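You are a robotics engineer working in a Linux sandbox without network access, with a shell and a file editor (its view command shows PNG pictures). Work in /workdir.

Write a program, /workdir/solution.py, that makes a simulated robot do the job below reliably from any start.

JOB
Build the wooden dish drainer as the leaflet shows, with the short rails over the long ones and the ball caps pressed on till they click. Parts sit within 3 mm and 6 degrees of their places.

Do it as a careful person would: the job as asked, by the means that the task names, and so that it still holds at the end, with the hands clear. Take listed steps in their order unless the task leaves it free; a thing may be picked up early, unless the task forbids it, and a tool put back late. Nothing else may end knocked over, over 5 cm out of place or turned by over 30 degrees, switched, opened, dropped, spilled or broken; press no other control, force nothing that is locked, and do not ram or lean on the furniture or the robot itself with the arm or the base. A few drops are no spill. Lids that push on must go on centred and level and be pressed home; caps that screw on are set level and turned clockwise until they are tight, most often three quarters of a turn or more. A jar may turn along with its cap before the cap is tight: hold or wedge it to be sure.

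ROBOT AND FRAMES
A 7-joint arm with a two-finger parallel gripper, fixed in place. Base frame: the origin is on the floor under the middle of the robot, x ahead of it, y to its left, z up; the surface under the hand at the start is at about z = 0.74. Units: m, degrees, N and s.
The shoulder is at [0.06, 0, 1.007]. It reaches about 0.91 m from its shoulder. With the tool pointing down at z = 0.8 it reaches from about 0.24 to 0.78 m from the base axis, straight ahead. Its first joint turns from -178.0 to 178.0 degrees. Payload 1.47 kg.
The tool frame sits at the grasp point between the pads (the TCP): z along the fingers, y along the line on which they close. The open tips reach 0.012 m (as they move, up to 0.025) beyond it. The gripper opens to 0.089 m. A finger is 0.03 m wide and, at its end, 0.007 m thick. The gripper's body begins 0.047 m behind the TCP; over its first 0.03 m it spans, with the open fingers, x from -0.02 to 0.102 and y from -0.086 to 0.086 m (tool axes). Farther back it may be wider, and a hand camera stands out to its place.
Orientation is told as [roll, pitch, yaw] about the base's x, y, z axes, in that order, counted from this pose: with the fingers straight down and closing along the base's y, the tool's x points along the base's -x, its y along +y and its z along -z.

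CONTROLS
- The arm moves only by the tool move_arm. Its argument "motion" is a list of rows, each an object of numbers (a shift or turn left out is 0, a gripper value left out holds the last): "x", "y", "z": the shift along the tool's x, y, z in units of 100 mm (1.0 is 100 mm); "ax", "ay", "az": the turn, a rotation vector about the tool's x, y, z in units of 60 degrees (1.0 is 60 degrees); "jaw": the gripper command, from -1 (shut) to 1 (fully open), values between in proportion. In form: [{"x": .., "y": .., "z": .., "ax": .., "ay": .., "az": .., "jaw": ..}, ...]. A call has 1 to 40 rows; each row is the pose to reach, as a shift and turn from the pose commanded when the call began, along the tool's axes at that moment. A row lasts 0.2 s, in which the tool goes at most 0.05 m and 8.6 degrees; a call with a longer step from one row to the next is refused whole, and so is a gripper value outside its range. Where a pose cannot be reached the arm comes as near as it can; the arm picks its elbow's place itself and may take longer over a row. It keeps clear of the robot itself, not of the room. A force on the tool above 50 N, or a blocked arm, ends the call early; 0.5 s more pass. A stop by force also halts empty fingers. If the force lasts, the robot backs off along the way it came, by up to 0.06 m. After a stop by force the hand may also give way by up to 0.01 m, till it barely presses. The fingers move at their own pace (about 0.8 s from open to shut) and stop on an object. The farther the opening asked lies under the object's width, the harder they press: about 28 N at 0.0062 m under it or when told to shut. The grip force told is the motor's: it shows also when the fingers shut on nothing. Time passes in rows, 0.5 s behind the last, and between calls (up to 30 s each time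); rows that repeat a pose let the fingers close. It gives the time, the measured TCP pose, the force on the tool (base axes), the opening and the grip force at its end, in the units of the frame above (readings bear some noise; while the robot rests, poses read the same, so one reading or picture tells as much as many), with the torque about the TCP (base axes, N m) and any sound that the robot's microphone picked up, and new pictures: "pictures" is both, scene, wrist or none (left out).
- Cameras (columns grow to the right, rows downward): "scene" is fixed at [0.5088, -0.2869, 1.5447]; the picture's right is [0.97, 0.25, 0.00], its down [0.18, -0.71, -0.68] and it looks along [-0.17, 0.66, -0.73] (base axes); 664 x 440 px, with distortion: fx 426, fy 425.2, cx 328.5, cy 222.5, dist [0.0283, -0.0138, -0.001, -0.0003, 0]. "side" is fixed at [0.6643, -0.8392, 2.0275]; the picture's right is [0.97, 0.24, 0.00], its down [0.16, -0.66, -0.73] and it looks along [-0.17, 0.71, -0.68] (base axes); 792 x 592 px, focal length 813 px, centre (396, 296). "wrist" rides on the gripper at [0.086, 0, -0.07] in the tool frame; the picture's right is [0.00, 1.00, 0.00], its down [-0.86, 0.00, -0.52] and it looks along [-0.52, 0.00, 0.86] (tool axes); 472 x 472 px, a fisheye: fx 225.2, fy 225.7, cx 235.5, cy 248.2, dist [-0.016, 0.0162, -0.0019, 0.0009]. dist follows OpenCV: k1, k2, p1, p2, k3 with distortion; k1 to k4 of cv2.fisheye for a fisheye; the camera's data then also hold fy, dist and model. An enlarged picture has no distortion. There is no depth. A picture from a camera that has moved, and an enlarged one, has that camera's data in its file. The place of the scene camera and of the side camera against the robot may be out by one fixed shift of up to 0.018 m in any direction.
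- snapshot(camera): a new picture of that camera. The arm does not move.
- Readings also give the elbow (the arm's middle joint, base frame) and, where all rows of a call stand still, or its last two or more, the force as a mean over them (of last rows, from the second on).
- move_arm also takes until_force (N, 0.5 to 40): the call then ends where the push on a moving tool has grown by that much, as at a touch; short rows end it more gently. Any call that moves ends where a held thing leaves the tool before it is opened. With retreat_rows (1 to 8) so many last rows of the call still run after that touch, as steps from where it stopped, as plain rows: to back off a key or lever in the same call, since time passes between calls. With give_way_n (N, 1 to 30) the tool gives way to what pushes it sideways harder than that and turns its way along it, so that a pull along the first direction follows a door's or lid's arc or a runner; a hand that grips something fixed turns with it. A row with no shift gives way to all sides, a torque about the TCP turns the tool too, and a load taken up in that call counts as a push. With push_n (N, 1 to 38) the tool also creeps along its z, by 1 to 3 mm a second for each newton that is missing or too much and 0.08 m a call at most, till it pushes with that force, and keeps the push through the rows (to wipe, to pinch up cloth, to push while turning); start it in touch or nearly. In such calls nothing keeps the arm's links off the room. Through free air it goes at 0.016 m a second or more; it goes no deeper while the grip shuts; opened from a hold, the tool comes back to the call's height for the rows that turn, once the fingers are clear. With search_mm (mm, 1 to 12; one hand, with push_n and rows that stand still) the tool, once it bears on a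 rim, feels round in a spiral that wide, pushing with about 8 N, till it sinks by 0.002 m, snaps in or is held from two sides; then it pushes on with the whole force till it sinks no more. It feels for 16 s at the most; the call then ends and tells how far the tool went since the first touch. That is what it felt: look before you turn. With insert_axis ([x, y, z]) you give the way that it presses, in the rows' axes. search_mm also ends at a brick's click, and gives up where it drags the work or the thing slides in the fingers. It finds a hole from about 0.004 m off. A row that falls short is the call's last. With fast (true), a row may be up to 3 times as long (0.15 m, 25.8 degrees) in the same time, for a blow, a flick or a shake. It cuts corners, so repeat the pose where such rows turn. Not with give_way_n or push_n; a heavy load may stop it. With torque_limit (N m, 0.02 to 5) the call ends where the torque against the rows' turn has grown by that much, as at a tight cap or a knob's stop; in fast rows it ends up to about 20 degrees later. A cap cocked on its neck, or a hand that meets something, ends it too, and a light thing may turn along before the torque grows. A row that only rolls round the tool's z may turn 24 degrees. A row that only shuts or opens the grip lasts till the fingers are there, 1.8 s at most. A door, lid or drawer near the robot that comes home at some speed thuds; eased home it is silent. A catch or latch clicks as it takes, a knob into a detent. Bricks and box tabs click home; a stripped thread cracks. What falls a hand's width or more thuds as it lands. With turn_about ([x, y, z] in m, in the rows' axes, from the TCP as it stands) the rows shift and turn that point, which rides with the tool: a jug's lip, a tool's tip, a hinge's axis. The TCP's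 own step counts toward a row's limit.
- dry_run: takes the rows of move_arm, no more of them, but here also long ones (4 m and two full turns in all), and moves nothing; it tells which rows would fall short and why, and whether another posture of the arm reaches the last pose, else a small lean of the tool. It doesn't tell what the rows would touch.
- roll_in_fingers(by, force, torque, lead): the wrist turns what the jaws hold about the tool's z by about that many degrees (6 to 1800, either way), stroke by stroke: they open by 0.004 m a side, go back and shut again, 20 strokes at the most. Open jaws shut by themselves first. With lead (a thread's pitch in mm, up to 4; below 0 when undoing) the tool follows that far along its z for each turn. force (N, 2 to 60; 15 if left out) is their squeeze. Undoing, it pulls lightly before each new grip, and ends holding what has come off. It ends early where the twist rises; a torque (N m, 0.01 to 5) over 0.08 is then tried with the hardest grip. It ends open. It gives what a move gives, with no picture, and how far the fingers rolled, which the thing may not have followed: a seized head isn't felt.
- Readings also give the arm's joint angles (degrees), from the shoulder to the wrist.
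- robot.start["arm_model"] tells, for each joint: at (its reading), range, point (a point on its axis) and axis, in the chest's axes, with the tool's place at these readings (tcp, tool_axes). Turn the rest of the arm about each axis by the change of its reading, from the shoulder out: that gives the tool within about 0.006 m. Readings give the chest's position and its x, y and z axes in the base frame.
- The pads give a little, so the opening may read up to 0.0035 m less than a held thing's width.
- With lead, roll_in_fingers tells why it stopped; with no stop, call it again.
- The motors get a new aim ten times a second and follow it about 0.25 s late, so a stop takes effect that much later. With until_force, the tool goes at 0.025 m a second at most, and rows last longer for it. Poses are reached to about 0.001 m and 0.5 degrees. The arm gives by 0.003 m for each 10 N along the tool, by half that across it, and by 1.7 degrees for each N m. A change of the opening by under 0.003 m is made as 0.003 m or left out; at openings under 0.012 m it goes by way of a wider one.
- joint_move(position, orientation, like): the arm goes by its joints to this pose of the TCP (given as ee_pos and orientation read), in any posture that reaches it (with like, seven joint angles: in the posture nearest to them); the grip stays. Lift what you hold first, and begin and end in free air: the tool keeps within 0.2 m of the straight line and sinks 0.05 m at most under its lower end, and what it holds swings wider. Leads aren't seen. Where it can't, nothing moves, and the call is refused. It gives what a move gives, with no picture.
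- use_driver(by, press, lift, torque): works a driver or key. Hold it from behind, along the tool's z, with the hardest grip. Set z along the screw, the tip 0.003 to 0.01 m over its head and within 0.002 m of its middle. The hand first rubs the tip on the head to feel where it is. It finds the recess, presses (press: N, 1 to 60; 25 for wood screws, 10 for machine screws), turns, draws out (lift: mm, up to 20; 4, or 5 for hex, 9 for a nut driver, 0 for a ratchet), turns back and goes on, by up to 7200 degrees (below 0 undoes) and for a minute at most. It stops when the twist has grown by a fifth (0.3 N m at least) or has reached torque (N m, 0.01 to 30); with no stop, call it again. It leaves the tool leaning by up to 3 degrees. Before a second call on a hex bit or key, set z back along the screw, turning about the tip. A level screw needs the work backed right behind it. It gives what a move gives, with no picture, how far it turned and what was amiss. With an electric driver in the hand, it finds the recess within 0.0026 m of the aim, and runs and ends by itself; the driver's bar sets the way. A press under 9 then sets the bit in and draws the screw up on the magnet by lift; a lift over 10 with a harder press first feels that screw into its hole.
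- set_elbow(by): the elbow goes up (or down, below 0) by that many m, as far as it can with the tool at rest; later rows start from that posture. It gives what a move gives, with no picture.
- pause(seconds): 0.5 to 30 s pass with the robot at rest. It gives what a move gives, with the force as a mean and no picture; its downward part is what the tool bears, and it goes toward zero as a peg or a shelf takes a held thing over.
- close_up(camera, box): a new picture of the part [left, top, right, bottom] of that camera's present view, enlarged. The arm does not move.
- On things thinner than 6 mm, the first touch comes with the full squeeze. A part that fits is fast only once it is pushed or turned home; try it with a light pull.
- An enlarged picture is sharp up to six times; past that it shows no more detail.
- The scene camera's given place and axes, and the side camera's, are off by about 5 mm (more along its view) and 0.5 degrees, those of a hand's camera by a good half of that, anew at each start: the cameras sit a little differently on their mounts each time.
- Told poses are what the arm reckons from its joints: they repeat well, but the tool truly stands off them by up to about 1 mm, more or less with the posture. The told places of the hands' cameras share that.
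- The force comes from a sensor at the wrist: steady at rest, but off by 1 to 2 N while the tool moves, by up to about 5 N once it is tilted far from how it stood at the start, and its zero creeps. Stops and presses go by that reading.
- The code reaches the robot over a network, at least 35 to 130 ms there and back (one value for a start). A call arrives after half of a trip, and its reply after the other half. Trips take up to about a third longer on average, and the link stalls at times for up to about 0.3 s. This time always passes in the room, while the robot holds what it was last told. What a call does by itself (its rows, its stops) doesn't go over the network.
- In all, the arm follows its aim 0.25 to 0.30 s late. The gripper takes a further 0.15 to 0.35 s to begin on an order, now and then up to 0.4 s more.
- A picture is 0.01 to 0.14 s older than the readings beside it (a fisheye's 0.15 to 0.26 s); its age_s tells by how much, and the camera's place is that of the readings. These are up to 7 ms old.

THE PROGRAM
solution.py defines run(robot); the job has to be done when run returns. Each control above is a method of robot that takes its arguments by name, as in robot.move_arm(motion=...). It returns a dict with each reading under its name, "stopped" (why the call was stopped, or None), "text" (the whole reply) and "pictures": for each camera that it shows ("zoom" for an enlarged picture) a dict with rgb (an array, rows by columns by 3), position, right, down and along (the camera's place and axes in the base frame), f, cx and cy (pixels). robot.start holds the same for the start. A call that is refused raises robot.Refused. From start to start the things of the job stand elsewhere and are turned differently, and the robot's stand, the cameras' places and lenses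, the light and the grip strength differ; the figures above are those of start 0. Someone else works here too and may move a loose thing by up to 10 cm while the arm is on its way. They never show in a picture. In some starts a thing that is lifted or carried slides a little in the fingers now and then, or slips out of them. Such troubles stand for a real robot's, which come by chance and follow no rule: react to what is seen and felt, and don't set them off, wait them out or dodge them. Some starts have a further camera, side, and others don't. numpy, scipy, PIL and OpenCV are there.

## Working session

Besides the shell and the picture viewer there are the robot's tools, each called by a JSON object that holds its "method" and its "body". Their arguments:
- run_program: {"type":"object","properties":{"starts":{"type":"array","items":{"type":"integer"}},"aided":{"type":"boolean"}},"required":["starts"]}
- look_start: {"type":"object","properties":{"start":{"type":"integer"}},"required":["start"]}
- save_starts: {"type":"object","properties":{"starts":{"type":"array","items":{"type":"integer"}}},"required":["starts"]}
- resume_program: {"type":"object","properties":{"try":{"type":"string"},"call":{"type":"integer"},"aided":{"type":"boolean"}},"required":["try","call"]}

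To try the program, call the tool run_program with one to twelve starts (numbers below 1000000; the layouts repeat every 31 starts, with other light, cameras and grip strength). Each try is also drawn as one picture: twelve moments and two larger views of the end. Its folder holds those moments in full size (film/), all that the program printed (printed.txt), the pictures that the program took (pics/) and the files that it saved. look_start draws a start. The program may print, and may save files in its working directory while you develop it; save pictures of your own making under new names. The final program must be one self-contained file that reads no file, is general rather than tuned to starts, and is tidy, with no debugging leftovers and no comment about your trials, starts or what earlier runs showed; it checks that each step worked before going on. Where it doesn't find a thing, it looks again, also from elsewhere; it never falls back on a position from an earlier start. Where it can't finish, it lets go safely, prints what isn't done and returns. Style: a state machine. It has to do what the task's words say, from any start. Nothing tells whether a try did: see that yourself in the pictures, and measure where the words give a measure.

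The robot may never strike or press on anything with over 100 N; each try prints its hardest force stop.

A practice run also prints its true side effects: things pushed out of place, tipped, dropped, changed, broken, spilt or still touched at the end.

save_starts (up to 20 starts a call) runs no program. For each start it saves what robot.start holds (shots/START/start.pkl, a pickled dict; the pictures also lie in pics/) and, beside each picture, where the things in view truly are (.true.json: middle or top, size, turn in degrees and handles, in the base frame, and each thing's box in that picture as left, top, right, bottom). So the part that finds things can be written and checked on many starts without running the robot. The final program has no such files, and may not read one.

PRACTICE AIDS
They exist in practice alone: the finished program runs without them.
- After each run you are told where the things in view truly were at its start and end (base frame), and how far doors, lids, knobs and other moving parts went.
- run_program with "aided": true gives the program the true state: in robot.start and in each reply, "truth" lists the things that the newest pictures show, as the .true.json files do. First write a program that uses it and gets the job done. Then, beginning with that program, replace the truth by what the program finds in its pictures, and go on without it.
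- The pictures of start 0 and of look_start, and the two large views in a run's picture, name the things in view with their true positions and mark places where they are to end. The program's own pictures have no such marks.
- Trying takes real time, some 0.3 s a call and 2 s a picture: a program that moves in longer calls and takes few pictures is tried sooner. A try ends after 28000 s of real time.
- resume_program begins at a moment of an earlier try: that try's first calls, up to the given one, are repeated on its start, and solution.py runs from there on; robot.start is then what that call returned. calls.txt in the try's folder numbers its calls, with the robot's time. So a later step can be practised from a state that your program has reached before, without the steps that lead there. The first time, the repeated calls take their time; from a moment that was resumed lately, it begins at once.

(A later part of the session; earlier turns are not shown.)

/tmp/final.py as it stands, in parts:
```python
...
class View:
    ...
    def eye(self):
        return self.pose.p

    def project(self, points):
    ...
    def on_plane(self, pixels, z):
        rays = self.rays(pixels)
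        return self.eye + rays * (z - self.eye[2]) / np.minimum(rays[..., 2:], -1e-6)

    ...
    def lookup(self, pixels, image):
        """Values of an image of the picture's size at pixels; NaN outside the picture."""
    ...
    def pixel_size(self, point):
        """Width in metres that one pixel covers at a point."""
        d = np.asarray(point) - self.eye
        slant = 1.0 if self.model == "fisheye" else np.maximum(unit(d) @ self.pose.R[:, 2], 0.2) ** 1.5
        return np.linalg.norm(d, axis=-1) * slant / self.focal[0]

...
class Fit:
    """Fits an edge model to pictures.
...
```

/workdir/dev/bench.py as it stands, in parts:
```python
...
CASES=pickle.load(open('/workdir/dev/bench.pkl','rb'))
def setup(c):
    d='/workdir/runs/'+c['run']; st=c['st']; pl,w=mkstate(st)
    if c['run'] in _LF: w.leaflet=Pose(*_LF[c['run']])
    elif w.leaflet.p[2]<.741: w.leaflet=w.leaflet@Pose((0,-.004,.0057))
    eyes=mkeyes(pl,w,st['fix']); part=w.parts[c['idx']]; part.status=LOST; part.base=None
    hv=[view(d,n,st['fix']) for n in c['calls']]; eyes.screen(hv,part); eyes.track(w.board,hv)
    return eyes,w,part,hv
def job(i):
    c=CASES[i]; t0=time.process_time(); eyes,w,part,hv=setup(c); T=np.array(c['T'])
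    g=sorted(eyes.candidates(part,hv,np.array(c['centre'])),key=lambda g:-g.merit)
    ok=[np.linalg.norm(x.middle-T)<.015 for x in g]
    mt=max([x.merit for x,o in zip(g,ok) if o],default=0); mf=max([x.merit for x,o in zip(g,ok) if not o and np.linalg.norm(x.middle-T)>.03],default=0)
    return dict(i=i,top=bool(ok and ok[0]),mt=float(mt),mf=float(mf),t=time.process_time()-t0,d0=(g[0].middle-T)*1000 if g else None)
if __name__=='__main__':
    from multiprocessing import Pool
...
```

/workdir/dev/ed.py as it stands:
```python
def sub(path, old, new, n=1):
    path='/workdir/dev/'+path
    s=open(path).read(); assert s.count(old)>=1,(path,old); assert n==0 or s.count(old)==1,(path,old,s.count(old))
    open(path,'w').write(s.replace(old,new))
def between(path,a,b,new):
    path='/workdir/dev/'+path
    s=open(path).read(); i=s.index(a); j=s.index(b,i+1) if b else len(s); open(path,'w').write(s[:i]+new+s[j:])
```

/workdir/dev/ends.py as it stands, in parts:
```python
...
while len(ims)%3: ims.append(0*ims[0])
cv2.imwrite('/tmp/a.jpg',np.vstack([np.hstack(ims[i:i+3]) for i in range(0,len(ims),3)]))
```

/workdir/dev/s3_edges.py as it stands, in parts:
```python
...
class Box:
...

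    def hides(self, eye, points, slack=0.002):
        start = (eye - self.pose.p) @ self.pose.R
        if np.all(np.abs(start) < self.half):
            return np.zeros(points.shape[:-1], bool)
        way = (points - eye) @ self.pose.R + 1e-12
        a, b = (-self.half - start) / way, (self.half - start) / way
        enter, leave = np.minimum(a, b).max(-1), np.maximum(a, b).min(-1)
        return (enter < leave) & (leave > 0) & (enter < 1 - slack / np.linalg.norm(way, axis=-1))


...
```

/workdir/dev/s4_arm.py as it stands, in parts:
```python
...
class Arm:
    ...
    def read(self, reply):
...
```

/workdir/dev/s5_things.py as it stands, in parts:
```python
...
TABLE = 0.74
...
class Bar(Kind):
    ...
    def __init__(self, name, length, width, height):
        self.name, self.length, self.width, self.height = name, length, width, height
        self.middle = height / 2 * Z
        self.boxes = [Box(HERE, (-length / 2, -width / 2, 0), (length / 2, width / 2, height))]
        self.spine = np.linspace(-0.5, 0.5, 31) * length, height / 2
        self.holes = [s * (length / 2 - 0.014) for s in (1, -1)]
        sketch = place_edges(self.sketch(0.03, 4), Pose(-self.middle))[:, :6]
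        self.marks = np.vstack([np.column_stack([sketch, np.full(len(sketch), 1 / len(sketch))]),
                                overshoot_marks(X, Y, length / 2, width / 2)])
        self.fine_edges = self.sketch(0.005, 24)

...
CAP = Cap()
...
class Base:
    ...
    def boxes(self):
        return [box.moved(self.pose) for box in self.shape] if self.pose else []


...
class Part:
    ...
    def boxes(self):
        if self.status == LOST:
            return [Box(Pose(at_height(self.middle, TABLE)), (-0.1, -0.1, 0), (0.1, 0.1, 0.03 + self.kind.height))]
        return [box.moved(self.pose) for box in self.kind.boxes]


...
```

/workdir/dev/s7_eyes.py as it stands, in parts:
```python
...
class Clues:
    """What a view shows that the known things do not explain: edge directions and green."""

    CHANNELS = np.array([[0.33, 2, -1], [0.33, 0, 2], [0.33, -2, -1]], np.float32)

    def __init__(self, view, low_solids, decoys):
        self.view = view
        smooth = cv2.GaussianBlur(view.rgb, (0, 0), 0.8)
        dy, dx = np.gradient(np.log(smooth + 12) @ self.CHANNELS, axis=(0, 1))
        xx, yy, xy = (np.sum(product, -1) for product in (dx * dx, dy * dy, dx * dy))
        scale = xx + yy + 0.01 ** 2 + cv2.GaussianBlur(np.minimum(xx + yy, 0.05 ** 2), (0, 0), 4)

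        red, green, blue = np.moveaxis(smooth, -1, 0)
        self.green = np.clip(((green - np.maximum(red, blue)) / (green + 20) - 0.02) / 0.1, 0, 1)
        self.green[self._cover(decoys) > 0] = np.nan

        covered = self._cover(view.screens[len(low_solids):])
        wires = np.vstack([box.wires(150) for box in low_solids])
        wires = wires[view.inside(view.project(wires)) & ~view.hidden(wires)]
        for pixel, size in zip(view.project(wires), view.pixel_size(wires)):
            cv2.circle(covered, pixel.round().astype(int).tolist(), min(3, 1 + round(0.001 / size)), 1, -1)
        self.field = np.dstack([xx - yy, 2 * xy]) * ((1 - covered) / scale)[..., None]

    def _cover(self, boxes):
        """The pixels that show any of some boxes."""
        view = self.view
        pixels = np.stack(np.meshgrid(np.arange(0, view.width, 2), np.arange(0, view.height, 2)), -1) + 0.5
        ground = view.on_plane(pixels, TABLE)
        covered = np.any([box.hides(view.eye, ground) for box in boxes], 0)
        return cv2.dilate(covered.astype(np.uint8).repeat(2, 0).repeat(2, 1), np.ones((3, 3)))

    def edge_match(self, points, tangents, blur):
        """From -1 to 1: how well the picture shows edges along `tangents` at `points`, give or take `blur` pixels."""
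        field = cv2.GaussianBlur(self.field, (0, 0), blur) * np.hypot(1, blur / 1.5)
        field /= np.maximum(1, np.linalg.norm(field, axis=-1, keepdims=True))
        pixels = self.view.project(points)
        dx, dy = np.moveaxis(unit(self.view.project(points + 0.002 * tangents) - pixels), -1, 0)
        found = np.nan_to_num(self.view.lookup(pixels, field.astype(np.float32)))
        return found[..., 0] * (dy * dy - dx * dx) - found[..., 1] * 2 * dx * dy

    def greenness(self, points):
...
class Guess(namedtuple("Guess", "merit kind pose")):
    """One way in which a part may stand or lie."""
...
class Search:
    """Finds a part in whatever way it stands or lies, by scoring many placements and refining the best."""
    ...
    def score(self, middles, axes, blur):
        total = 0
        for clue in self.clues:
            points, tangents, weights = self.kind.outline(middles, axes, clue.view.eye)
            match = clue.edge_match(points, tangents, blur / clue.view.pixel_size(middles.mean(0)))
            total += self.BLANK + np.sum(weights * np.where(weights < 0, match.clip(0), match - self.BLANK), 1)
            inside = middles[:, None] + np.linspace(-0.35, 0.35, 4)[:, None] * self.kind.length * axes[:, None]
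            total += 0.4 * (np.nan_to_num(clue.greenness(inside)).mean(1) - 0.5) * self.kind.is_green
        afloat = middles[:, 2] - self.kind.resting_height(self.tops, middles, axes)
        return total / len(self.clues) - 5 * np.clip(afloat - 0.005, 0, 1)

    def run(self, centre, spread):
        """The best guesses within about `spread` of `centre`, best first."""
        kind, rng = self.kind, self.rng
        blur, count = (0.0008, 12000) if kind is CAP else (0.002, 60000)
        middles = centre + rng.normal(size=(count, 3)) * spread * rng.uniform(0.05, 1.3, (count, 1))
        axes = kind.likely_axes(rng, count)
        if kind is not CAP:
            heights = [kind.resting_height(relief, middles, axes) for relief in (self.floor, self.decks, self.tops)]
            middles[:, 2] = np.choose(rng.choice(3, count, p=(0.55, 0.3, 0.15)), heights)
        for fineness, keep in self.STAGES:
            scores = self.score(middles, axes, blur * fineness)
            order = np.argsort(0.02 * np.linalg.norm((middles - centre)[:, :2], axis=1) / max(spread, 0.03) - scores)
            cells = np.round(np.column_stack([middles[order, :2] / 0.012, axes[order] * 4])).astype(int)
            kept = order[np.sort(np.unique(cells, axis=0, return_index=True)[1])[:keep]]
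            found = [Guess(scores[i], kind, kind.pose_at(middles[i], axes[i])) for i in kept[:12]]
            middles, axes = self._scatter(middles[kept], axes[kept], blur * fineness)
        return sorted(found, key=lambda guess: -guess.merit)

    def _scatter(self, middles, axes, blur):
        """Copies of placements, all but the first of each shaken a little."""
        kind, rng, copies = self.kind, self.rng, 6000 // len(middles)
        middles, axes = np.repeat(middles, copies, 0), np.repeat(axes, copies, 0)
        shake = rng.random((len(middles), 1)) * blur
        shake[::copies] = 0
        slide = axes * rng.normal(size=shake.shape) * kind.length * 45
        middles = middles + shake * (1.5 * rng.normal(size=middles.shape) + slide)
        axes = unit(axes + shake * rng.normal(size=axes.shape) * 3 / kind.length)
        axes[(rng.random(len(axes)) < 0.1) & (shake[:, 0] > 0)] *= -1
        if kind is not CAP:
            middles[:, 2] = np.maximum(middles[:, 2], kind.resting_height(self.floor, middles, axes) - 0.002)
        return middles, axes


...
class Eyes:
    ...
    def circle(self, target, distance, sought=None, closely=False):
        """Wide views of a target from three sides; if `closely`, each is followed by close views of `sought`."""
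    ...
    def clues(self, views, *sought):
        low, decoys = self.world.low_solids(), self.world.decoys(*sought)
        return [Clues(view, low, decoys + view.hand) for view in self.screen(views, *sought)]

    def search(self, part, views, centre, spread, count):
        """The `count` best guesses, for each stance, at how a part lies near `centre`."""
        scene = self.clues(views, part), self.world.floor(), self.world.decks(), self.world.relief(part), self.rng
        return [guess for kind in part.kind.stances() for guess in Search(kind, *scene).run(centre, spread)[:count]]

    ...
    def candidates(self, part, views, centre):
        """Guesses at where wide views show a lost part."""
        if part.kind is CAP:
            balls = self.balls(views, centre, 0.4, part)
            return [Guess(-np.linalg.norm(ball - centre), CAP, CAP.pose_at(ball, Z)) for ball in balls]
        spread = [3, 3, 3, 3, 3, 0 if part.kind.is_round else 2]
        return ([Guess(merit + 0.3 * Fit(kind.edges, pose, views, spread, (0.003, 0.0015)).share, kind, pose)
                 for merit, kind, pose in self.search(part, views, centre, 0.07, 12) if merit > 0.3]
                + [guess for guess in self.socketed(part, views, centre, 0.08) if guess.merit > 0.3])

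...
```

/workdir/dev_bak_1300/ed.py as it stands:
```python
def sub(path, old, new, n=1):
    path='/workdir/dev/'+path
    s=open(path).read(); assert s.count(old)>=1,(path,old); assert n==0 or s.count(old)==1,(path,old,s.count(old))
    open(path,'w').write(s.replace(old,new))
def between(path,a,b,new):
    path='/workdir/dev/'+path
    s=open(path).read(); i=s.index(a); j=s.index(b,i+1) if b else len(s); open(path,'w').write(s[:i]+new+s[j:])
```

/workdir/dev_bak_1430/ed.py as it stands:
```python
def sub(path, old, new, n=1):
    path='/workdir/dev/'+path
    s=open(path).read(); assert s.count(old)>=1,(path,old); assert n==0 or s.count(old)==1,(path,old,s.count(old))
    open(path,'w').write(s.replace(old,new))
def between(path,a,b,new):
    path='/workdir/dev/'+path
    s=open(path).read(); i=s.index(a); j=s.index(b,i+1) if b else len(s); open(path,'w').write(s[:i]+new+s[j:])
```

```bash
while pgrep -f dev/bench.py >/dev/null; do sleep 5; done; cat /tmp/b0.txt
```

```text
top 147 of 178 listed 149 margin 0.109 t 11.0
10 034_start155 post 1 true 0.00 false 0.00 None z 0.774 off 21
13 034_start155 post 1 true 0.00 false 0.00 None z 0.810 off 44
20 034_start157 post 1 true 0.00 false 0.00 None z 0.774 off 21
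27 034_start157 short rail 3 true 0.00 false 0.43 [ -92. -209.   23.] z 0.752 off 243
49 034_start158 post 1 true 0.00 false 0.00 [-2.  6. 23.] z 0.764 off 21
68 034_start164 long rail 3 true 0.00 false 0.54 [ -75. -233.  -30.] z 0.782 off 192
71 034_start164 long rail 1 true 0.00 false 0.52 [-315.    6.  -31.] z 0.782 off 294
72 034_start164 long rail 2 true 0.00 false 0.51 [-311.    0.  -32.] z 0.782 off 294
73 034_start164 long rail 1 true 0.00 false 0.50 [-299.  -12.  -32.] z 0.782 off 299
74 034_start164 long rail 2 true 0.00 false 0.52 [-282.  -17.  -31.] z 0.782 off 299
75 034_start164 long rail 3 true 0.00 false 0.62 [-281.  -29.  -26.] z 0.782 off 325
76 034_start164 long rail 4 true 0.00 false 0.62 [-303.   21.  -39.] z 0.782 off 243
90 040_start44 peg 1 true 0.55 false 0.56 [45. 30. -1.] z 0.770 off 45
100 040_start45 short rail 2 true 0.43 false 0.46 [-114.  110.  -19.] z 0.825 off 38
104 040_start46 post 1 true 0.00 false 0.00 None z 0.802 off 12
105 040_start46 post 2 true 0.00 false 0.00 None z 0.802 off 12
114 040_start47 post 2 true 0.00 false 0.00 None z 0.750 off 1
142 044_start77 peg 1 true 0.00 false 0.45 [-1.  0. 19.] z 0.801 off 65
187 050_start150 peg 1 true 0.00 false 0.52 [114.  70.  30.] z 0.746 off 105
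188 050_start150 peg 1 true 0.00 false 0.48 [ 47. 164.  27.] z 0.746 off 123
189 050_start150 peg 2 true 0.00 false 0.50 [74. 95. 25.] z 0.746 off 123
190 050_start150 peg 1 true 0.00 false 0.46 [ 42. 167.  34.] z 0.746 off 131
191 050_start150 peg 1 true 0.00 false 0.50 [78. 60. 26.] z 0.746 off 69
192 050_start150 peg 2 true 0.00 false 0.51 [111.  61.  23.] z 0.746 off 69
194 050_start150 peg 1 true 0.00 false 0.55 [ 185. -296.   -2.] z 0.746 off 345
195 050_start150 peg 1 true 0.00 false 0.51 [ 295. -345.    6.] z 0.746 off 612
196 050_start150 peg 1 true 0.00 false 0.53 [ 250. -290.    0.] z 0.746 off 379
203 056_start220 short rail 1 true 0.00 false 0.47 [ -56. -187.  -25.] z 0.830 off 102
204 056_start220 short rail 2 true 0.00 false 0.41 [ -96. -191.  -41.] z 0.830 off 102
205 056_start220 short rail 3 true 0.00 false 0.46 [ -11. -178.   -8.] z 0.830 off 102
206 056_start220 short rail 4 true 0.00 false 0.47 [ 66. -92. -19.] z 0.830 off 102
```

```bash
cd /workdir && cat > dev/bench_show.py <<'E'
src=open('/workdir/dev/bench.py').read(); exec(src[:src.index('\ndef job(i)')])
rows=[]
for i in map(int,sys.argv[1:]):
    c=CASES[i]; eyes,w,part,hv=setup(c); T=np.array(c['T']); ims=[]
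    for v,cl in zip(hv,eyes.clues(hv,part)):
        u=v.project(T); S=3; h=50 if part.kind.is_round else 100; S=150/h
        M=np.array([[S,0,150-S*u[0]],[0,S,150-S*u[1]]])
        a=cv2.warpAffine(v.rgb[...,::-1].astype(np.uint8),M,(300,300),flags=cv2.INTER_CUBIC); cv2.circle(a,(150,150),2,(0,0,255),-1)
        b=cv2.warpAffine(cv2.cvtColor((np.linalg.norm(cl.field,axis=-1)*255).clip(0,255).astype(np.uint8),cv2.COLOR_GRAY2BGR),M,(300,300))
        ims+=[a,b]
    r=np.hstack(ims); cv2.putText(r,f"{i} {c['run']} {c['kind']}",(4,16),0,.55,(255,0,0),2); rows.append(r)
cv2.imwrite('/tmp/a.jpg',np.vstack(rows))
E
python3 dev/bench_show.py 10 13 104 114 142 187
```

```text
(no output)
```

View /tmp/a.jpg

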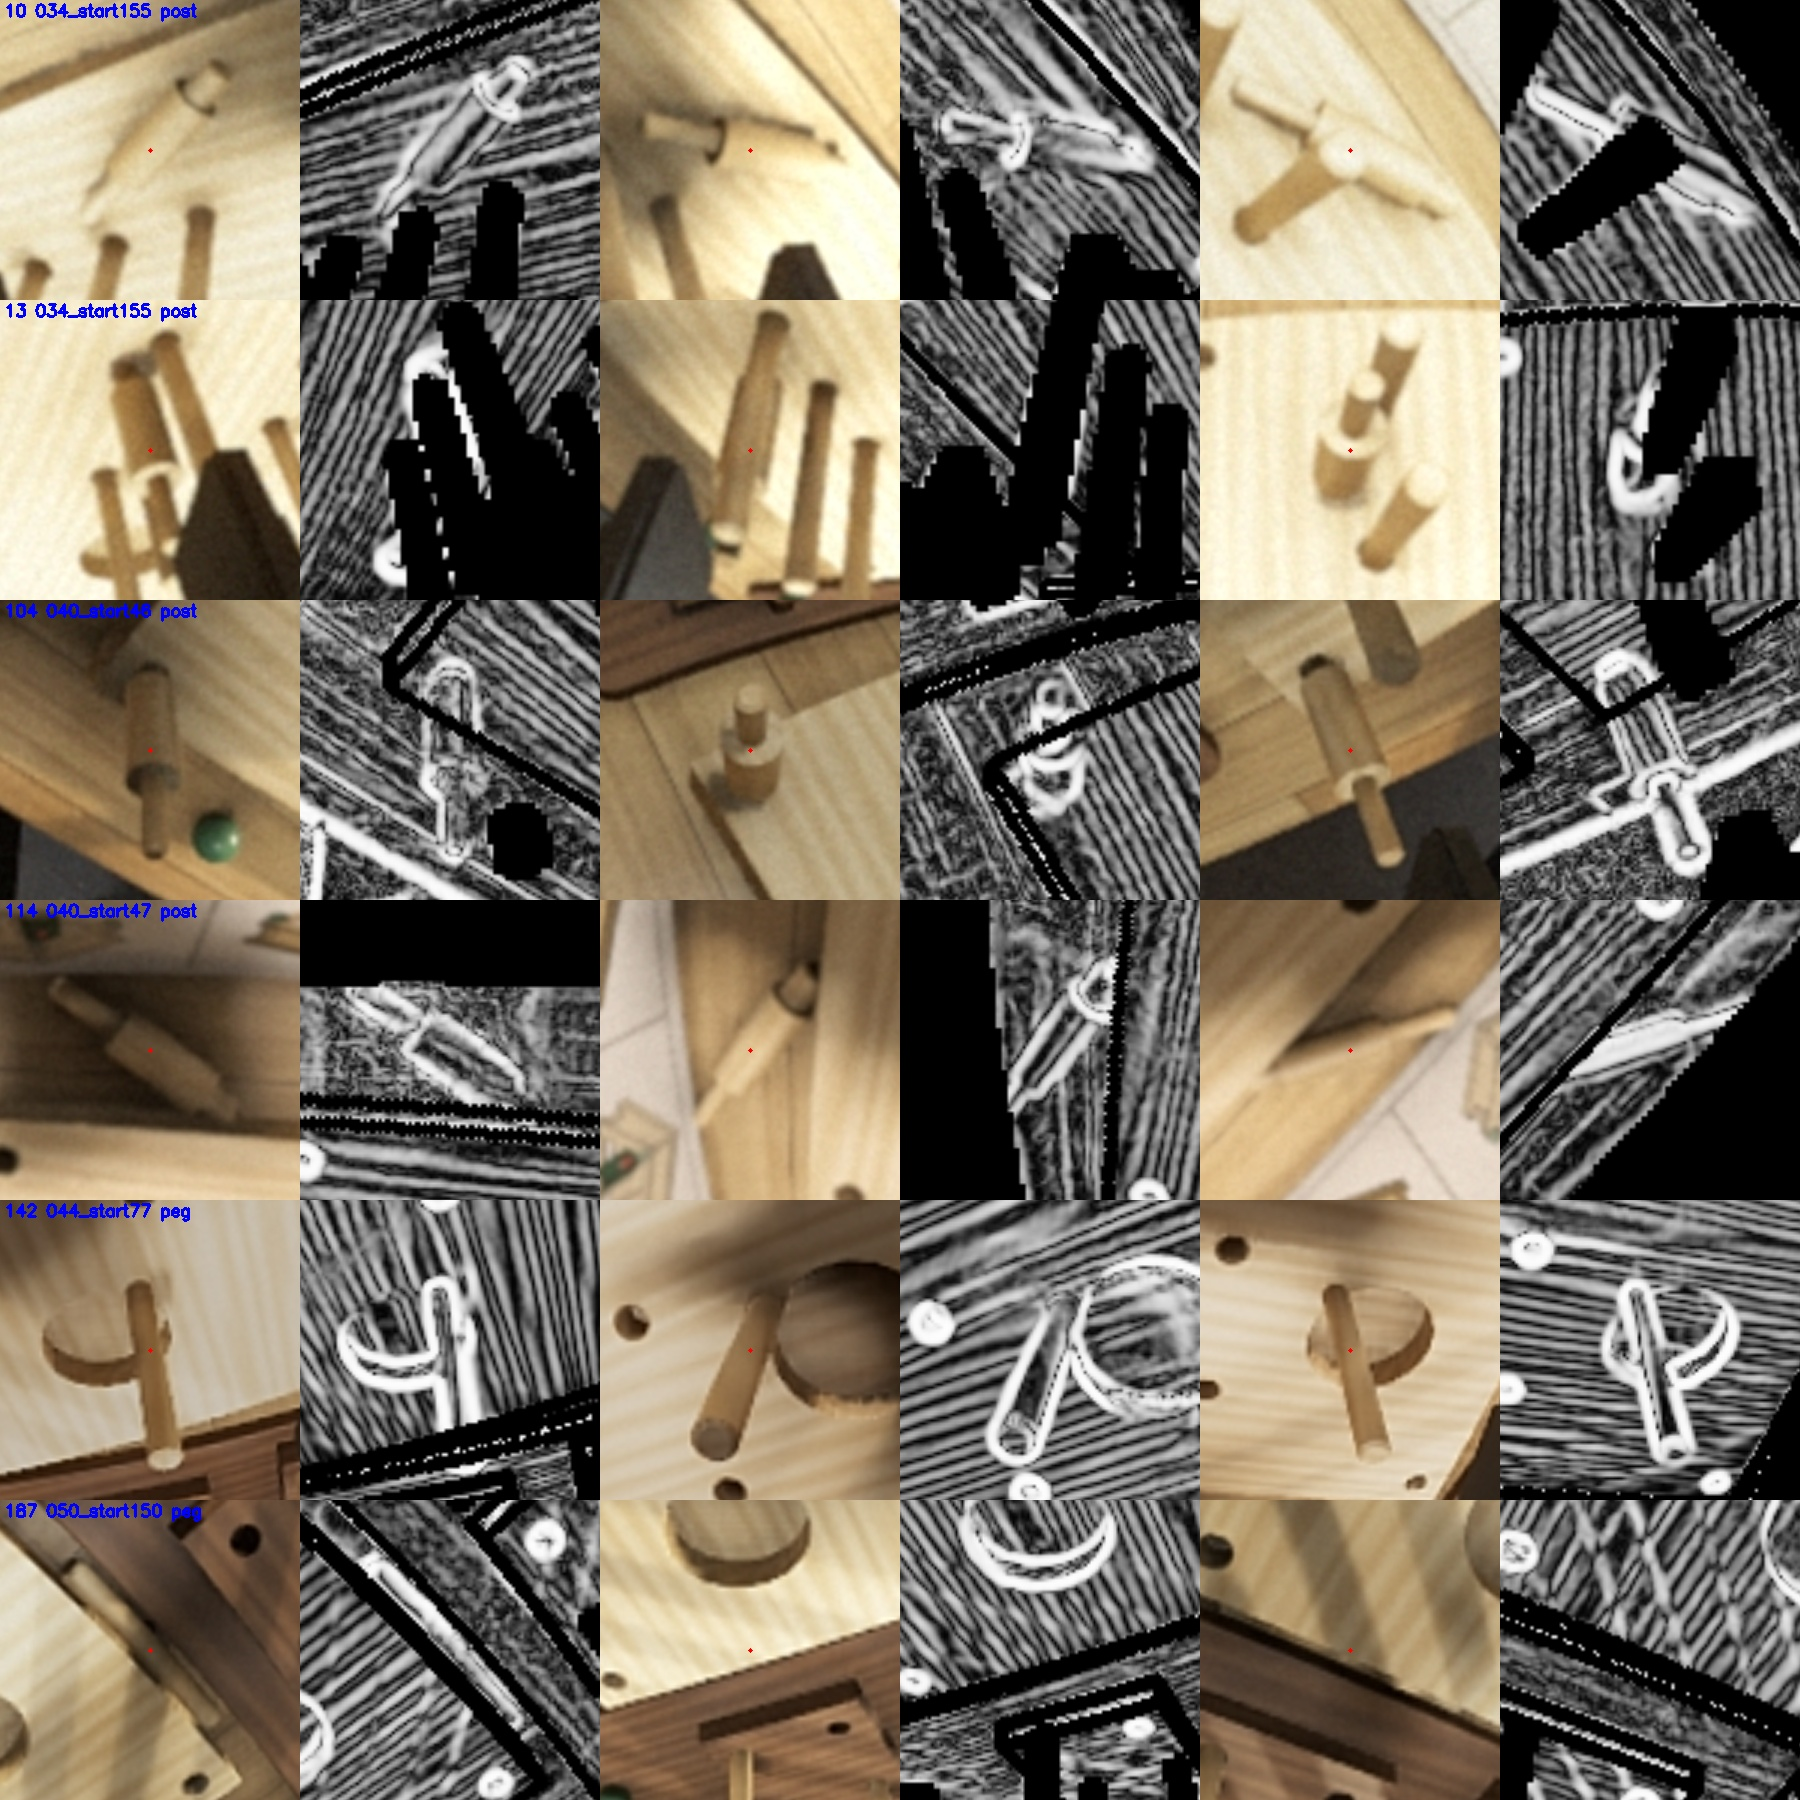

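```bash
cd /workdir && cat > dev/bench_raw.py <<'E'
src=open('/workdir/dev/bench.py').read(); exec(src[:src.index('\ndef job(i)')])
def job(i):
    c=CASES[i]; eyes,w,part,hv=setup(c); T=np.array(c['T']); out=[]
    spread = [3, 3, 3, 3, 3, 0 if part.kind.is_round else 2]
    for m,k,p in eyes.search(part,hv,np.array(c['centre']),.07,12):
        f=Fit(k.edges,p,hv,spread,(.003,.0015)); out.append((round(float(m),2),round(float(f.share),2),int(f.in_sight),int(1000*np.linalg.norm(p(k.middle)-T))))
    near=eyes.search(part,hv,T,.004,1)[0]; f=Fit(near.kind.edges,near.pose,hv,spread,(.003,.0015))
    return f"{i} {c['kind']} {out[:12]}\n     NEAR {near.merit:.2f} {f.share:.2f} {f.in_sight} {1000*np.linalg.norm(near.middle-T):.0f}"
if __name__=='__main__':
    from multiprocessing import Pool
    with Pool(2) as p:
        for s in p.imap(job,map(int,sys.argv[1:])): print(s,flush=True)
E
python3 dev/bench_raw.py 10 13 20 49 104 114 187 191 100 203 204 71
```

```text
10 post [(0.3, 0.36, 349, 1), (0.29, 0.35, 348, 3), (0.28, 0.34, 340, 3), (0.27, 0.34, 341, 3), (0.27, 0.28, 308, 17), (0.26, 0.29, 295, 8), (0.26, 0.28, 309, 17), (0.26, 0.26, 291, 11), (0.24, 0.33, 352, 2), (0.23, 0.28, 290, 11), (0.23, 0.31, 332, 5), (0.23, 0.28, 302, 17)]
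     NEAR 0.30 0.34 347 3
13 post [(0.26, 0.49, 312, 1), (0.24, 0.26, 322, 64), (0.23, 0.34, 220, 2), (0.23, 0.18, 265, 63), (0.23, 0.22, 299, 63), (0.22, 0.34, 213, 16), (0.22, 0.19, 269, 63), (0.21, 0.24, 301, 55), (0.21, 0.27, 322, 64), (0.21, 0.37, 220, 5), (0.2, 0.27, 301, 55), (0.2, 0.21, 301, 50)]
     NEAR 0.26 0.51 317 2
20 post [(0.28, 0.33, 328, 2), (0.28, 0.28, 319, 4), (0.27, 0.29, 326, 5), (0.27, 0.29, 326, 4), (0.27, 0.37, 317, 3), (0.27, 0.23, 291, 21), (0.27, 0.32, 327, 5), (0.25, 0.26, 288, 21), (0.25, 0.21, 290, 22), (0.25, 0.24, 299, 10), (0.25, 0.3, 324, 8), (0.25, 0.24, 323, 5)]
     NEAR 0.29 0.31 327 5
49 post [(0.3, 0.36, 311, 23), (0.3, 0.32, 285, 18), (0.29, 0.71, 310, 2), (0.29, 0.39, 311, 23), (0.29, 0.34, 310, 23), (0.29, 0.36, 311, 23), (0.29, 0.33, 309, 23), (0.28, 0.33, 310, 23), (0.28, 0.36, 301, 24), (0.28, 0.34, 314, 21), (0.27, 0.36, 301, 24), (0.26, 0.35, 285, 18)]
     NEAR 0.37 0.71 309 2
104 post [(0.29, 0.33, 289, 5), (0.29, 0.35, 377, 6), (0.29, 0.34, 378, 6), (0.28, 0.37, 246, 90), (0.28, 0.36, 289, 6), (0.27, 0.35, 282, 6), (0.27, 0.29, 282, 7), (0.27, 0.34, 285, 12), (0.27, 0.34, 391, 9), (0.27, 0.31, 282, 6), (0.27, 0.34, 285, 12), (0.27, 0.35, 389, 8)]
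     NEAR 0.30 0.34 292 6
114 post [(0.29, 0.38, 301, 2), (0.28, 0.55, 297, 0), (0.27, 0.31, 288, 11), (0.27, 0.29, 309, 11), (0.26, 0.32, 287, 11), (0.26, 0.29, 309, 10), (0.26, 0.31, 288, 11), (0.26, 0.31, 309, 11), (0.25, 0.28, 310, 11), (0.25, 0.25, 279, 28), (0.25, 0.31, 283, 12), (0.25, 0.31, 283, 12)]
     NEAR 0.30 0.37 293 3
187 peg [(0.36, 0.49, 293, 176), (0.36, 0.43, 284, 174), (0.36, 0.49, 293, 177), (0.36, 0.45, 287, 177), (0.35, 0.48, 287, 176), (0.35, 0.41, 301, 174), (0.35, 0.4, 302, 174), (0.35, 0.5, 287, 177), (0.35, 0.46, 287, 176), (0.35, 0.32, 285, 175), (0.34, 0.38, 288, 177), (0.33, 0.64, 293, 137)]
     NEAR 0.24 0.27 255 48
191 peg [(0.34, 0.53, 276, 101), (0.33, 0.49, 268, 70), (0.33, 0.5, 276, 102), (0.32, 0.48, 271, 69), (0.32, 0.29, 178, 83), (0.32, 0.44, 291, 70), (0.32, 0.49, 291, 101), (0.32, 0.37, 248, 82), (0.32, 0.48, 292, 102), (0.31, 0.38, 239, 82), (0.31, 0.33, 250, 79), (0.31, 0.53, 276, 100)]
     NEAR 0.38 0.53 179 1
100 short rail [(0.39, 0.18, 428, 155), (0.39, 0.2, 426, 156), (0.39, 0.22, 427, 159), (0.39, 0.2, 428, 159), (0.38, 0.2, 436, 145), (0.38, 0.2, 424, 165), (0.38, 0.21, 438, 145), (0.38, 0.2, 436, 146), (0.38, 0.22, 424, 165), (0.38, 0.19, 436, 145), (0.37, 0.23, 408, 171), (0.36, 0.2, 436, 145)]
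     NEAR 0.31 0.10 436 60
203 short rail [(0.41, 0.13, 434, 189), (0.4, 0.14, 434, 190), (0.4, 0.22, 437, 196), (0.4, 0.21, 437, 196), (0.36, 0.15, 424, 185), (0.36, 0.15, 426, 185), (0.36, 0.21, 422, 190), (0.35, 0.21, 423, 190), (0.35, 0.2, 400, 174), (0.35, 0.19, 400, 174), (0.35, 0.19, 398, 173), (0.34, 0.19, 398, 173)]
     NEAR 0.35 0.34 380 48
204 short rail [(0.3, 0.26, 387, 210), (0.3, 0.43, 332, 274), (0.3, 0.25, 384, 210), (0.29, 0.27, 364, 195), (0.29, 0.27, 365, 195), (0.29, 0.26, 364, 199), (0.29, 0.27, 364, 199), (0.29, 0.21, 387, 210), (0.29, 0.24, 387, 210), (0.25, 0.15, 422, 140), (0.24, 0.14, 423, 141), (0.23, 0.1, 426, 108)]
     NEAR 0.32 0.68 414 1
71 long rail [(0.33, 0.35, 497, 306), (0.33, 0.37, 498, 307), (0.32, 0.35, 494, 305), (0.32, 0.38, 504, 311), (0.31, 0.38, 504, 311), (0.31, 0.35, 495, 305), (0.3, 0.1, 492, 314), (0.3, 0.11, 493, 314), (0.3, 0.35, 487, 297), (0.3, 0.3, 485, 298), (0.3, 0.34, 487, 297), (0.29, 0.31, 488, 298)]
     NEAR 0.23 0.37 259 15
```

```bash
cd /workdir && python3 - <<'E'
exec(open('dev/ed.py').read())
sub('s7_eyes.py','''            cells = np.round(np.column_stack([middles[order, :2] / 0.012, axes[order] * 4])).astype(int)
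            kept = order[np.sort(np.unique(cells, axis=0, return_index=True)[1])[:keep]]
''','''            kept = self._distinct(middles, axes, order[:6000], keep, max(0.004, spread / np.sqrt(keep)))
''')
sub('s7_eyes.py','''    def _scatter(self, middles''','''    def _distinct(self, middles, axes, order, count, apart):
        """The first `count` placements in `order` that differ by more than `apart`; a slide lengthwise counts less."""
        kind, kept = self.kind, []
        while len(order) and len(kept) < count:
            kept.append(order[0])
            axis, shifts = axes[order[0]], middles[order] - middles[order[0]]
            cosines = np.abs(axes[order] @ axis) if kind.is_reversible else axes[order] @ axis
            swings = kind.length / 2 * np.arccos(cosines.clip(-1, 1))
            order = order[np.linalg.norm(shifts - 0.7 * np.outer(shifts @ axis, axis), axis=1) + swings > apart]
        return kept

    def _scatter(self, middles''')
sub('s7_eyes.py','''[Guess(merit + 0.3 * Fit(kind.edges, pose, views, spread, (0.003, 0.0015)).share, kind, pose)
                 for merit, kind, pose in self.search(part, views, centre, 0.07, 12) if merit > 0.3]''','''[Guess(merit + 0.3 * Fit(kind.edges, pose, views, spread, (0.003, 0.0015)).share, kind, pose)
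                 for merit, kind, pose in self.search(part, views, centre, 0.07, 12) if merit > 0.2]''')
E
cat > dev/bench2.py <<'E'
# usage: bench2.py out.pkl [hard|all] ; raw candidates for ranking studies
src=open('/workdir/dev/bench.py').read(); exec(src[:src.index('\ndef job(i)')])
HARD=[10,13,20,49,90,100,104,105,114,187,189,191,192,203,204,205,206]
BAD=[27,68,71,72,73,74,75,76,142,194,195,196,188,190]
def job(i):
    c=CASES[i]; t0=time.process_time(); eyes,w,part,hv=setup(c); T=np.array(c['T']); out=[]
    spread = [3, 3, 3, 3, 3, 0 if part.kind.is_round else 2]
    for m,k,p in eyes.search(part,hv,np.array(c['centre']),.07,int(os.environ.get('N',12))):
        f=Fit(k.edges,p,hv,spread,(.003,.0015)); out.append((float(m),float(f.share),int(f.in_sight),1000*np.linalg.norm(p(k.middle)-T),type(k).__name__))
    return dict(i=i,c=out,t=time.process_time()-t0)
def report(R,k=.3,show=True):
    top=listed=0; s=''
    for r in R:
        g=sorted(r['c'],key=lambda x:-(x[0]+k*x[1])); ok=[x[3]<26 for x in g]
        top+=ok[0]; listed+=any(ok)
        if not ok[0]: s+=f"  {r['i']} {CASES[r['i']]['kind']} rank {ok.index(True) if any(ok) else None} {[np.round(x[:4],2).tolist() for x in g if x[3]<26][:1]} best {np.round(g[0][:4],2).tolist()}\n"
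    print('k',k,'top',top,'listed',listed,'of',len(R),'t',np.mean([r['t'] for r in R]).round(1)); 
    if show: print(s)
if __name__=='__main__':
    from multiprocessing import Pool
    easy=[i for i,c in enumerate(CASES) if c['seq']<=4 and i not in HARD+BAD]
    todo={'hard':HARD,'mix':HARD+easy[::7],'all':HARD+easy}[sys.argv[2]]
    with Pool(2) as p: R=list(p.imap(job,todo))
    pickle.dump(R,open(sys.argv[1],'wb'))
    for k in (.3,1): report(R,k,False)
    report(R,.6)
E
time python3 dev/bench2.py /tmp/b1.pkl mix
```

```text
k 0.3 top 30 listed 31 of 38 t 10.0
k 1 top 30 listed 31 of 38 t 10.0
k 0.6 top 30 listed 31 of 38 t 10.0
  187 peg rank None [] best [0.36, 0.48, 284.0, 177.61]
  189 peg rank None [] best [0.35, 0.52, 294.0, 123.21]
  191 peg rank None [] best [0.33, 0.49, 268.0, 70.67]
  192 peg rank None [] best [0.34, 0.36, 292.0, 144.49]
  203 short rail rank None [] best [0.37, 0.25, 403.0, 206.47]
  204 short rail rank 3 [[0.25, 0.33, 421.0, 9.29]] best [0.29, 0.45, 342.0, 255.15]
  205 short rail rank None [] best [0.3, 0.36, 401.0, 321.18]
  206 short rail rank None [] best [0.3, 0.81, 146.0, 208.95]

real	3m17.950s
user	5m54.731s
sys	0m25.628s
```

```bash
cd /workdir && cp dev/s7_eyes.py /tmp/s7_b1.py && cp dev/s3_edges.py /tmp/s3_b1.py && python3 - <<'E'
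exec(open('dev/ed.py').read())
sub('s3_edges.py','''    def hides(self, eye, points, slack=0.002):
        start = (eye - self.pose.p) @ self.pose.R
        if np.all(np.abs(start) < self.half):
            return np.zeros(points.shape[:-1], bool)
        way = (points - eye) @ self.pose.R + 1e-12
        a, b = (-self.half - start) / way, (self.half - start) / way
        enter, leave = np.minimum(a, b).max(-1), np.maximum(a, b).min(-1)
        return (enter < leave) & (leave > 0) & (enter < 1 - slack / np.linalg.norm(way, axis=-1))
''','''    def entry(self, eye, points):
        """The share of the way from `eye` to each point that is covered when the box is met, or else 1."""
        start, way = (eye - self.pose.p) @ self.pose.R, (points - eye) @ self.pose.R + 1e-12
        a, b = (-self.half - start) / way, (self.half - start) / way
        enter, leave = np.minimum(a, b).max(-1), np.maximum(a, b).min(-1)
        return np.where((0 < enter) & (enter < leave), enter.clip(0, 1), 1)

    def hides(self, eye, points, slack=0.002):
        return self.entry(eye, points) < 1 - slack / np.linalg.norm(points - eye, axis=-1)
''')
sub('s7_eyes.py','''        self.field = np.dstack([xx - yy, 2 * xy]) * ((1 - covered) / scale)[..., None]

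    def _cover(self, boxes):
        """The pixels that show any of some boxes."""
        view = self.view
        pixels = np.stack(np.meshgrid(np.arange(0, view.width, 2), np.arange(0, view.height, 2)), -1) + 0.5
        ground = view.on_plane(pixels, TABLE)
        covered = np.any([box.hides(view.eye, ground) for box in boxes], 0)
        return cv2.dilate(covered.astype(np.uint8).repeat(2, 0).repeat(2, 1), np.ones((3, 3)))
''','''        self.field = np.dstack([xx - yy, 2 * xy]) * ((1 - covered) / scale)[..., None]
        self.blind = np.dstack([covered, self._heights(low_solids)]).astype(np.float32)

    def _heights(self, boxes):
        """For each pixel, how high above the table its ray meets the first of some boxes."""
        view = self.view
        pixels = np.stack(np.meshgrid(np.arange(0, view.width, 2), np.arange(0, view.height, 2)), -1) + 0.5
        ground = view.on_plane(pixels, TABLE)
        shares = np.min([box.entry(view.eye, ground) for box in boxes], 0)
        return ((1 - shares) * (view.eye[2] - TABLE)).repeat(2, 0).repeat(2, 1)

    def _cover(self, boxes):
        """The pixels that show any of some boxes."""
        return cv2.dilate((self._heights(boxes) > 0.002).astype(np.uint8), np.ones((3, 3)))
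''')
sub('s7_eyes.py','''        return found[..., 0] * (dy * dy - dx * dx) - found[..., 1] * 2 * dx * dy
''','''        match = found[..., 0] * (dy * dy - dx * dx) - found[..., 1] * 2 * dx * dy
        covered, heights = np.moveaxis(np.nan_to_num(self.view.lookup(pixels, self.blind), nan=1), -1, 0)
        return np.where(points[..., 2] < TABLE + heights - 0.003, self.UNSEEN, match + self.UNSEEN * covered)
''')
sub('s7_eyes.py','''np.float32)

    def __init__(self, view, low_solids''','''np.float32)
    UNSEEN = float(__import__("os").environ.get("U", 0.2))

    def __init__(self, view, low_solids''')
E
time python3 dev/bench2.py /tmp/b2.pkl mix
```

```text
k 0.3 top 31 listed 33 of 38 t 11.9
k 1 top 30 listed 33 of 38 t 11.9
k 0.6 top 30 listed 33 of 38 t 11.9
  20 post rank 1 [[0.29, 0.28, 305.0, 4.54]] best [0.23, 0.44, 107.0, 127.17]
  104 post rank 1 [[0.28, 0.36, 383.0, 9.8]] best [0.29, 0.35, 250.0, 90.71]
  187 peg rank None [] best [0.34, 0.59, 288.0, 128.84]
  189 peg rank None [] best [0.33, 0.5, 294.0, 122.56]
  192 peg rank None [] best [0.36, 0.35, 292.0, 144.61]
  203 short rail rank None [] best [0.41, 0.21, 435.0, 189.14]
  205 short rail rank None [] best [0.4, 0.21, 404.0, 178.17]
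  206 short rail rank 13 [[0.3, 0.33, 381.0, 21.63]] best [0.41, 0.81, 146.0, 223.65]

real	3m54.780s
user	7m2.216s
sys	0m29.582s
```

```bash
cd /workdir && python3 - <<'E'
exec(open('dev/ed.py').read())
sub('s7_eyes.py','''    def run(self, centre, spread):
        """The best guesses within about `spread` of `centre`, best first."""
        kind, rng = self.kind, self.rng
        blur, count = (0.0008, 12000) if kind is CAP else (0.002, 60000)
''','''    def run(self, centre, spread, wanted):
        """The `wanted` best guesses within about `spread` of `centre`, best first."""
        kind, rng = self.kind, self.rng
        blur, count = (0.0008, 12000) if kind is CAP else (0.002, 60000 if spread < 0.065 else 180000)
''')
sub('s7_eyes.py','''            scores = self.score(middles, axes, blur * fineness)
''','''            scores = np.concatenate([self.score(middles[i:i + 6000], axes[i:i + 6000], blur * fineness)
                                     for i in range(0, len(middles), 6000)])
''')
sub('s7_eyes.py','''order[:6000], keep, max(0.004, spread / np.sqrt(keep)))''','''order[:6000], max(keep, wanted), max(0.004, spread / np.sqrt(keep)))''')
sub('s7_eyes.py','''for i in kept[:12]]''','''for i in kept[:max(12, wanted)]]''')
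sub('s7_eyes.py','''key=lambda guess: -guess.merit)

''','''key=lambda guess: -guess.merit)[:wanted]

''')
sub('s7_eyes.py','''Search(kind, *scene).run(centre, spread)[:count]]''','''Search(kind, *scene).run(centre, spread, count)]''')
E
time N=40 python3 dev/bench2.py /tmp/b3.pkl mix
```

```text
k 0.3 top 30 listed 33 of 38 t 22.0
k 1 top 28 listed 33 of 38 t 22.0
k 0.6 top 29 listed 33 of 38 t 22.0
  90 peg rank 3 [[0.42, 0.44, 288.0, 2.13]] best [0.4, 0.88, 140.0, 235.78]
  104 post rank 4 [[0.29, 0.4, 380.0, 6.34]] best [0.24, 0.64, 115.0, 204.78]
  105 post rank 1 [[0.27, 0.34, 392.0, 7.03]] best [0.23, 0.41, 244.0, 87.23]
  187 peg rank None [] best [0.34, 0.59, 288.0, 127.29]
  189 peg rank None [] best [0.34, 0.51, 294.0, 123.23]
  192 peg rank None [] best [0.34, 0.6, 294.0, 127.66]
  203 short rail rank None [] best [0.5, 0.22, 437.0, 182.51]
  205 short rail rank None [] best [0.42, 0.5, 152.0, 468.64]
  206 short rail rank 6 [[0.34, 0.34, 389.0, 17.96]] best [0.41, 0.51, 142.0, 157.2]

real	7m9.822s
user	13m37.546s
sys	0m17.857s
```

```bash
cd /workdir && cp dev/s7_eyes.py /tmp/s7_b3.py && cp /tmp/s7_b1.py dev/s7_eyes.py && python3 - <<'E'
exec(open('dev/ed.py').read())
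sub('s7_eyes.py','''        self.field = np.dstack([xx - yy, 2 * xy]) * ((1 - covered) / scale)[..., None]

    def _cover(self, boxes):
        """The pixels that show any of some boxes."""
        view = self.view
        pixels = np.stack(np.meshgrid(np.arange(0, view.width, 2), np.arange(0, view.height, 2)), -1) + 0.5
        ground = view.on_plane(pixels, TABLE)
        covered = np.any([box.hides(view.eye, ground) for box in boxes], 0)
        return cv2.dilate(covered.astype(np.uint8).repeat(2, 0).repeat(2, 1), np.ones((3, 3)))
''','''        self.field = np.dstack([xx - yy, 2 * xy]) * ((1 - covered) / scale)[..., None]

        slopes = np.gradient(cv2.GaussianBlur(np.log(smooth.mean(-1) + 12), (0, 0), 2))
        (yy, xy), (_, xx) = (np.gradient(slope) for slope in slopes)
        self.spots = np.clip(float(__import__("os").environ.get("G", 20)) * (xx + yy - np.hypot(xx - yy, 2 * xy)), 0, 1)
        self.heights = self._heights(view.screens)

    def _heights(self, boxes):
        """For each pixel, how high above the table its ray meets the first of some boxes."""
        view = self.view
        pixels = np.stack(np.meshgrid(np.arange(0, view.width, 2), np.arange(0, view.height, 2)), -1) + 0.5
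        ground = view.on_plane(pixels, TABLE)
        shares = np.min([box.entry(view.eye, ground) for box in boxes], 0)
        return ((1 - shares) * (view.eye[2] - TABLE)).astype(np.float32).repeat(2, 0).repeat(2, 1)

    def _cover(self, boxes):
        """The pixels that show any of some boxes."""
        return cv2.dilate((self._heights(boxes) > 0.002).astype(np.uint8), np.ones((3, 3)))

    def spot_match(self, points, blur):
        """From 0 to 1: how well the picture shows dark spots at `points`, if these are in front of the known things."""
        pixels = self.view.project(points)
        spots = np.minimum(1, cv2.GaussianBlur(self.spots, (0, 0), 1.5 * blur) * np.hypot(1, blur))
        in_front = points[..., 2] - TABLE > self.view.lookup(pixels, self.heights) + 0.003
        return np.where(in_front, self.view.lookup(pixels, spots), 0)
''')
sub('s7_eyes.py','''            match = clue.edge_match(points, tangents, blur / clue.view.pixel_size(middles.mean(0)))
''','''            play = blur / clue.view.pixel_size(middles.mean(0))
            match = clue.edge_match(points, tangents, play)
''')
sub('s7_eyes.py','''        afloat = middles''','''            if not self.kind.is_round:
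                holes = middles[:, None] + np.array(self.kind.holes)[:, None] * axes[:, None] + self.kind.mouth * Z
                total += float(__import__("os").environ.get("W", .3)) * (clue.spot_match(holes, play).mean(1) - 0.2)
        afloat = middles''')
sub('s5_things.py','''        self.holes = [s''','''        self.mouth = 0.005 * (height < width)
        self.holes = [s''')
E
cat > dev/t52.py <<'E'
src=open('/workdir/dev/bench.py').read(); exec(src[:src.index('\ndef job(i)')])
rows=[]
for i in (203,205,100):
    c=CASES[i]; eyes,w,part,hv=setup(c)
    rows.append(np.hstack([np.clip(v.rgb[...,::-1]*.6+cl.spots[...,None]*[0,0,255],0,255).astype(np.uint8) for v,cl in zip(hv,eyes.clues(hv,part))]))
cv2.imwrite('/tmp/a.jpg',np.vstack(rows))
E
python3 dev/t52.py; python3 dev/bench_raw.py 203 204 205 206 100 27
```

```text
203 short rail [(0.31, 0.21, 377, 244), (0.31, 0.14, 421, 197), (0.29, 0.14, 367, 224), (0.27, 0.2, 388, 171), (0.27, 0.26, 368, 167), (0.26, 0.12, 432, 204), (0.24, 0.14, 400, 152), (0.24, 0.12, 402, 130), (0.24, 0.08, 383, 174), (0.22, 0.15, 252, 160), (0.2, 0.16, 431, 146), (0.18, 0.22, 383, 114)]
     NEAR 0.35 0.78 305 0
204 short rail [(0.35, 0.33, 421, 10), (0.3, 0.24, 433, 140), (0.25, 0.25, 386, 207), (0.23, 0.18, 242, 154), (0.21, 0.29, 367, 101), (0.2, 0.22, 357, 93), (0.2, 0.1, 408, 135), (0.2, 0.21, 396, 128), (0.2, 0.18, 370, 161), (0.19, 0.18, 389, 124), (0.18, 0.17, 413, 113), (0.18, 0.1, 426, 108)]
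     NEAR 0.52 0.68 414 2
205 short rail [(0.34, 0.26, 388, 175), (0.33, 0.22, 405, 178), (0.31, 0.21, 402, 170), (0.3, 0.23, 438, 169), (0.29, 0.16, 380, 206), (0.26, 0.27, 391, 77), (0.26, 0.27, 415, 33), (0.26, 0.24, 428, 132), (0.25, 0.12, 396, 170), (0.25, 0.26, 429, 143), (0.25, 0.13, 402, 168), (0.24, 0.26, 403, 35)]
     NEAR 0.42 0.74 351 1
206 short rail [(0.35, 0.38, 298, 68), (0.31, 0.27, 323, 107), (0.29, 0.37, 415, 273), (0.28, 0.23, 328, 75), (0.27, 0.14, 350, 93), (0.25, 0.5, 146, 194), (0.23, 0.27, 264, 112), (0.23, 0.13, 316, 119), (0.23, 0.29, 309, 74), (0.22, 0.33, 270, 99), (0.22, 0.29, 322, 160), (0.21, 0.29, 295, 74)]
     NEAR 0.30 0.78 309 1
100 short rail [(0.46, 0.59, 435, 3), (0.36, 0.29, 436, 17), (0.31, 0.12, 421, 135), (0.31, 0.23, 401, 162), (0.31, 0.18, 428, 122), (0.29, 0.08, 431, 70), (0.28, 0.12, 391, 60), (0.28, 0.21, 418, 57), (0.27, 0.17, 432, 74), (0.26, 0.22, 429, 108), (0.25, 0.2, 403, 15), (0.24, 0.19, 381, 30)]
     NEAR 0.46 0.60 435 3
27 short rail [(0.29, 0.24, 436, 166), (0.26, 0.17, 391, 253), (0.24, 0.18, 406, 322), (0.2, 0.16, 405, 250), (0.2, 0.19, 355, 239), (0.2, 0.18, 428, 243), (0.2, 0.13, 398, 241), (0.2, 0.16, 410, 248), (0.19, 0.23, 422, 263), (0.19, 0.18, 428, 271), (0.19, 0.16, 429, 241), (0.18, 0.16, 431, 267)]
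     NEAR 0.28 0.21 240 8
```

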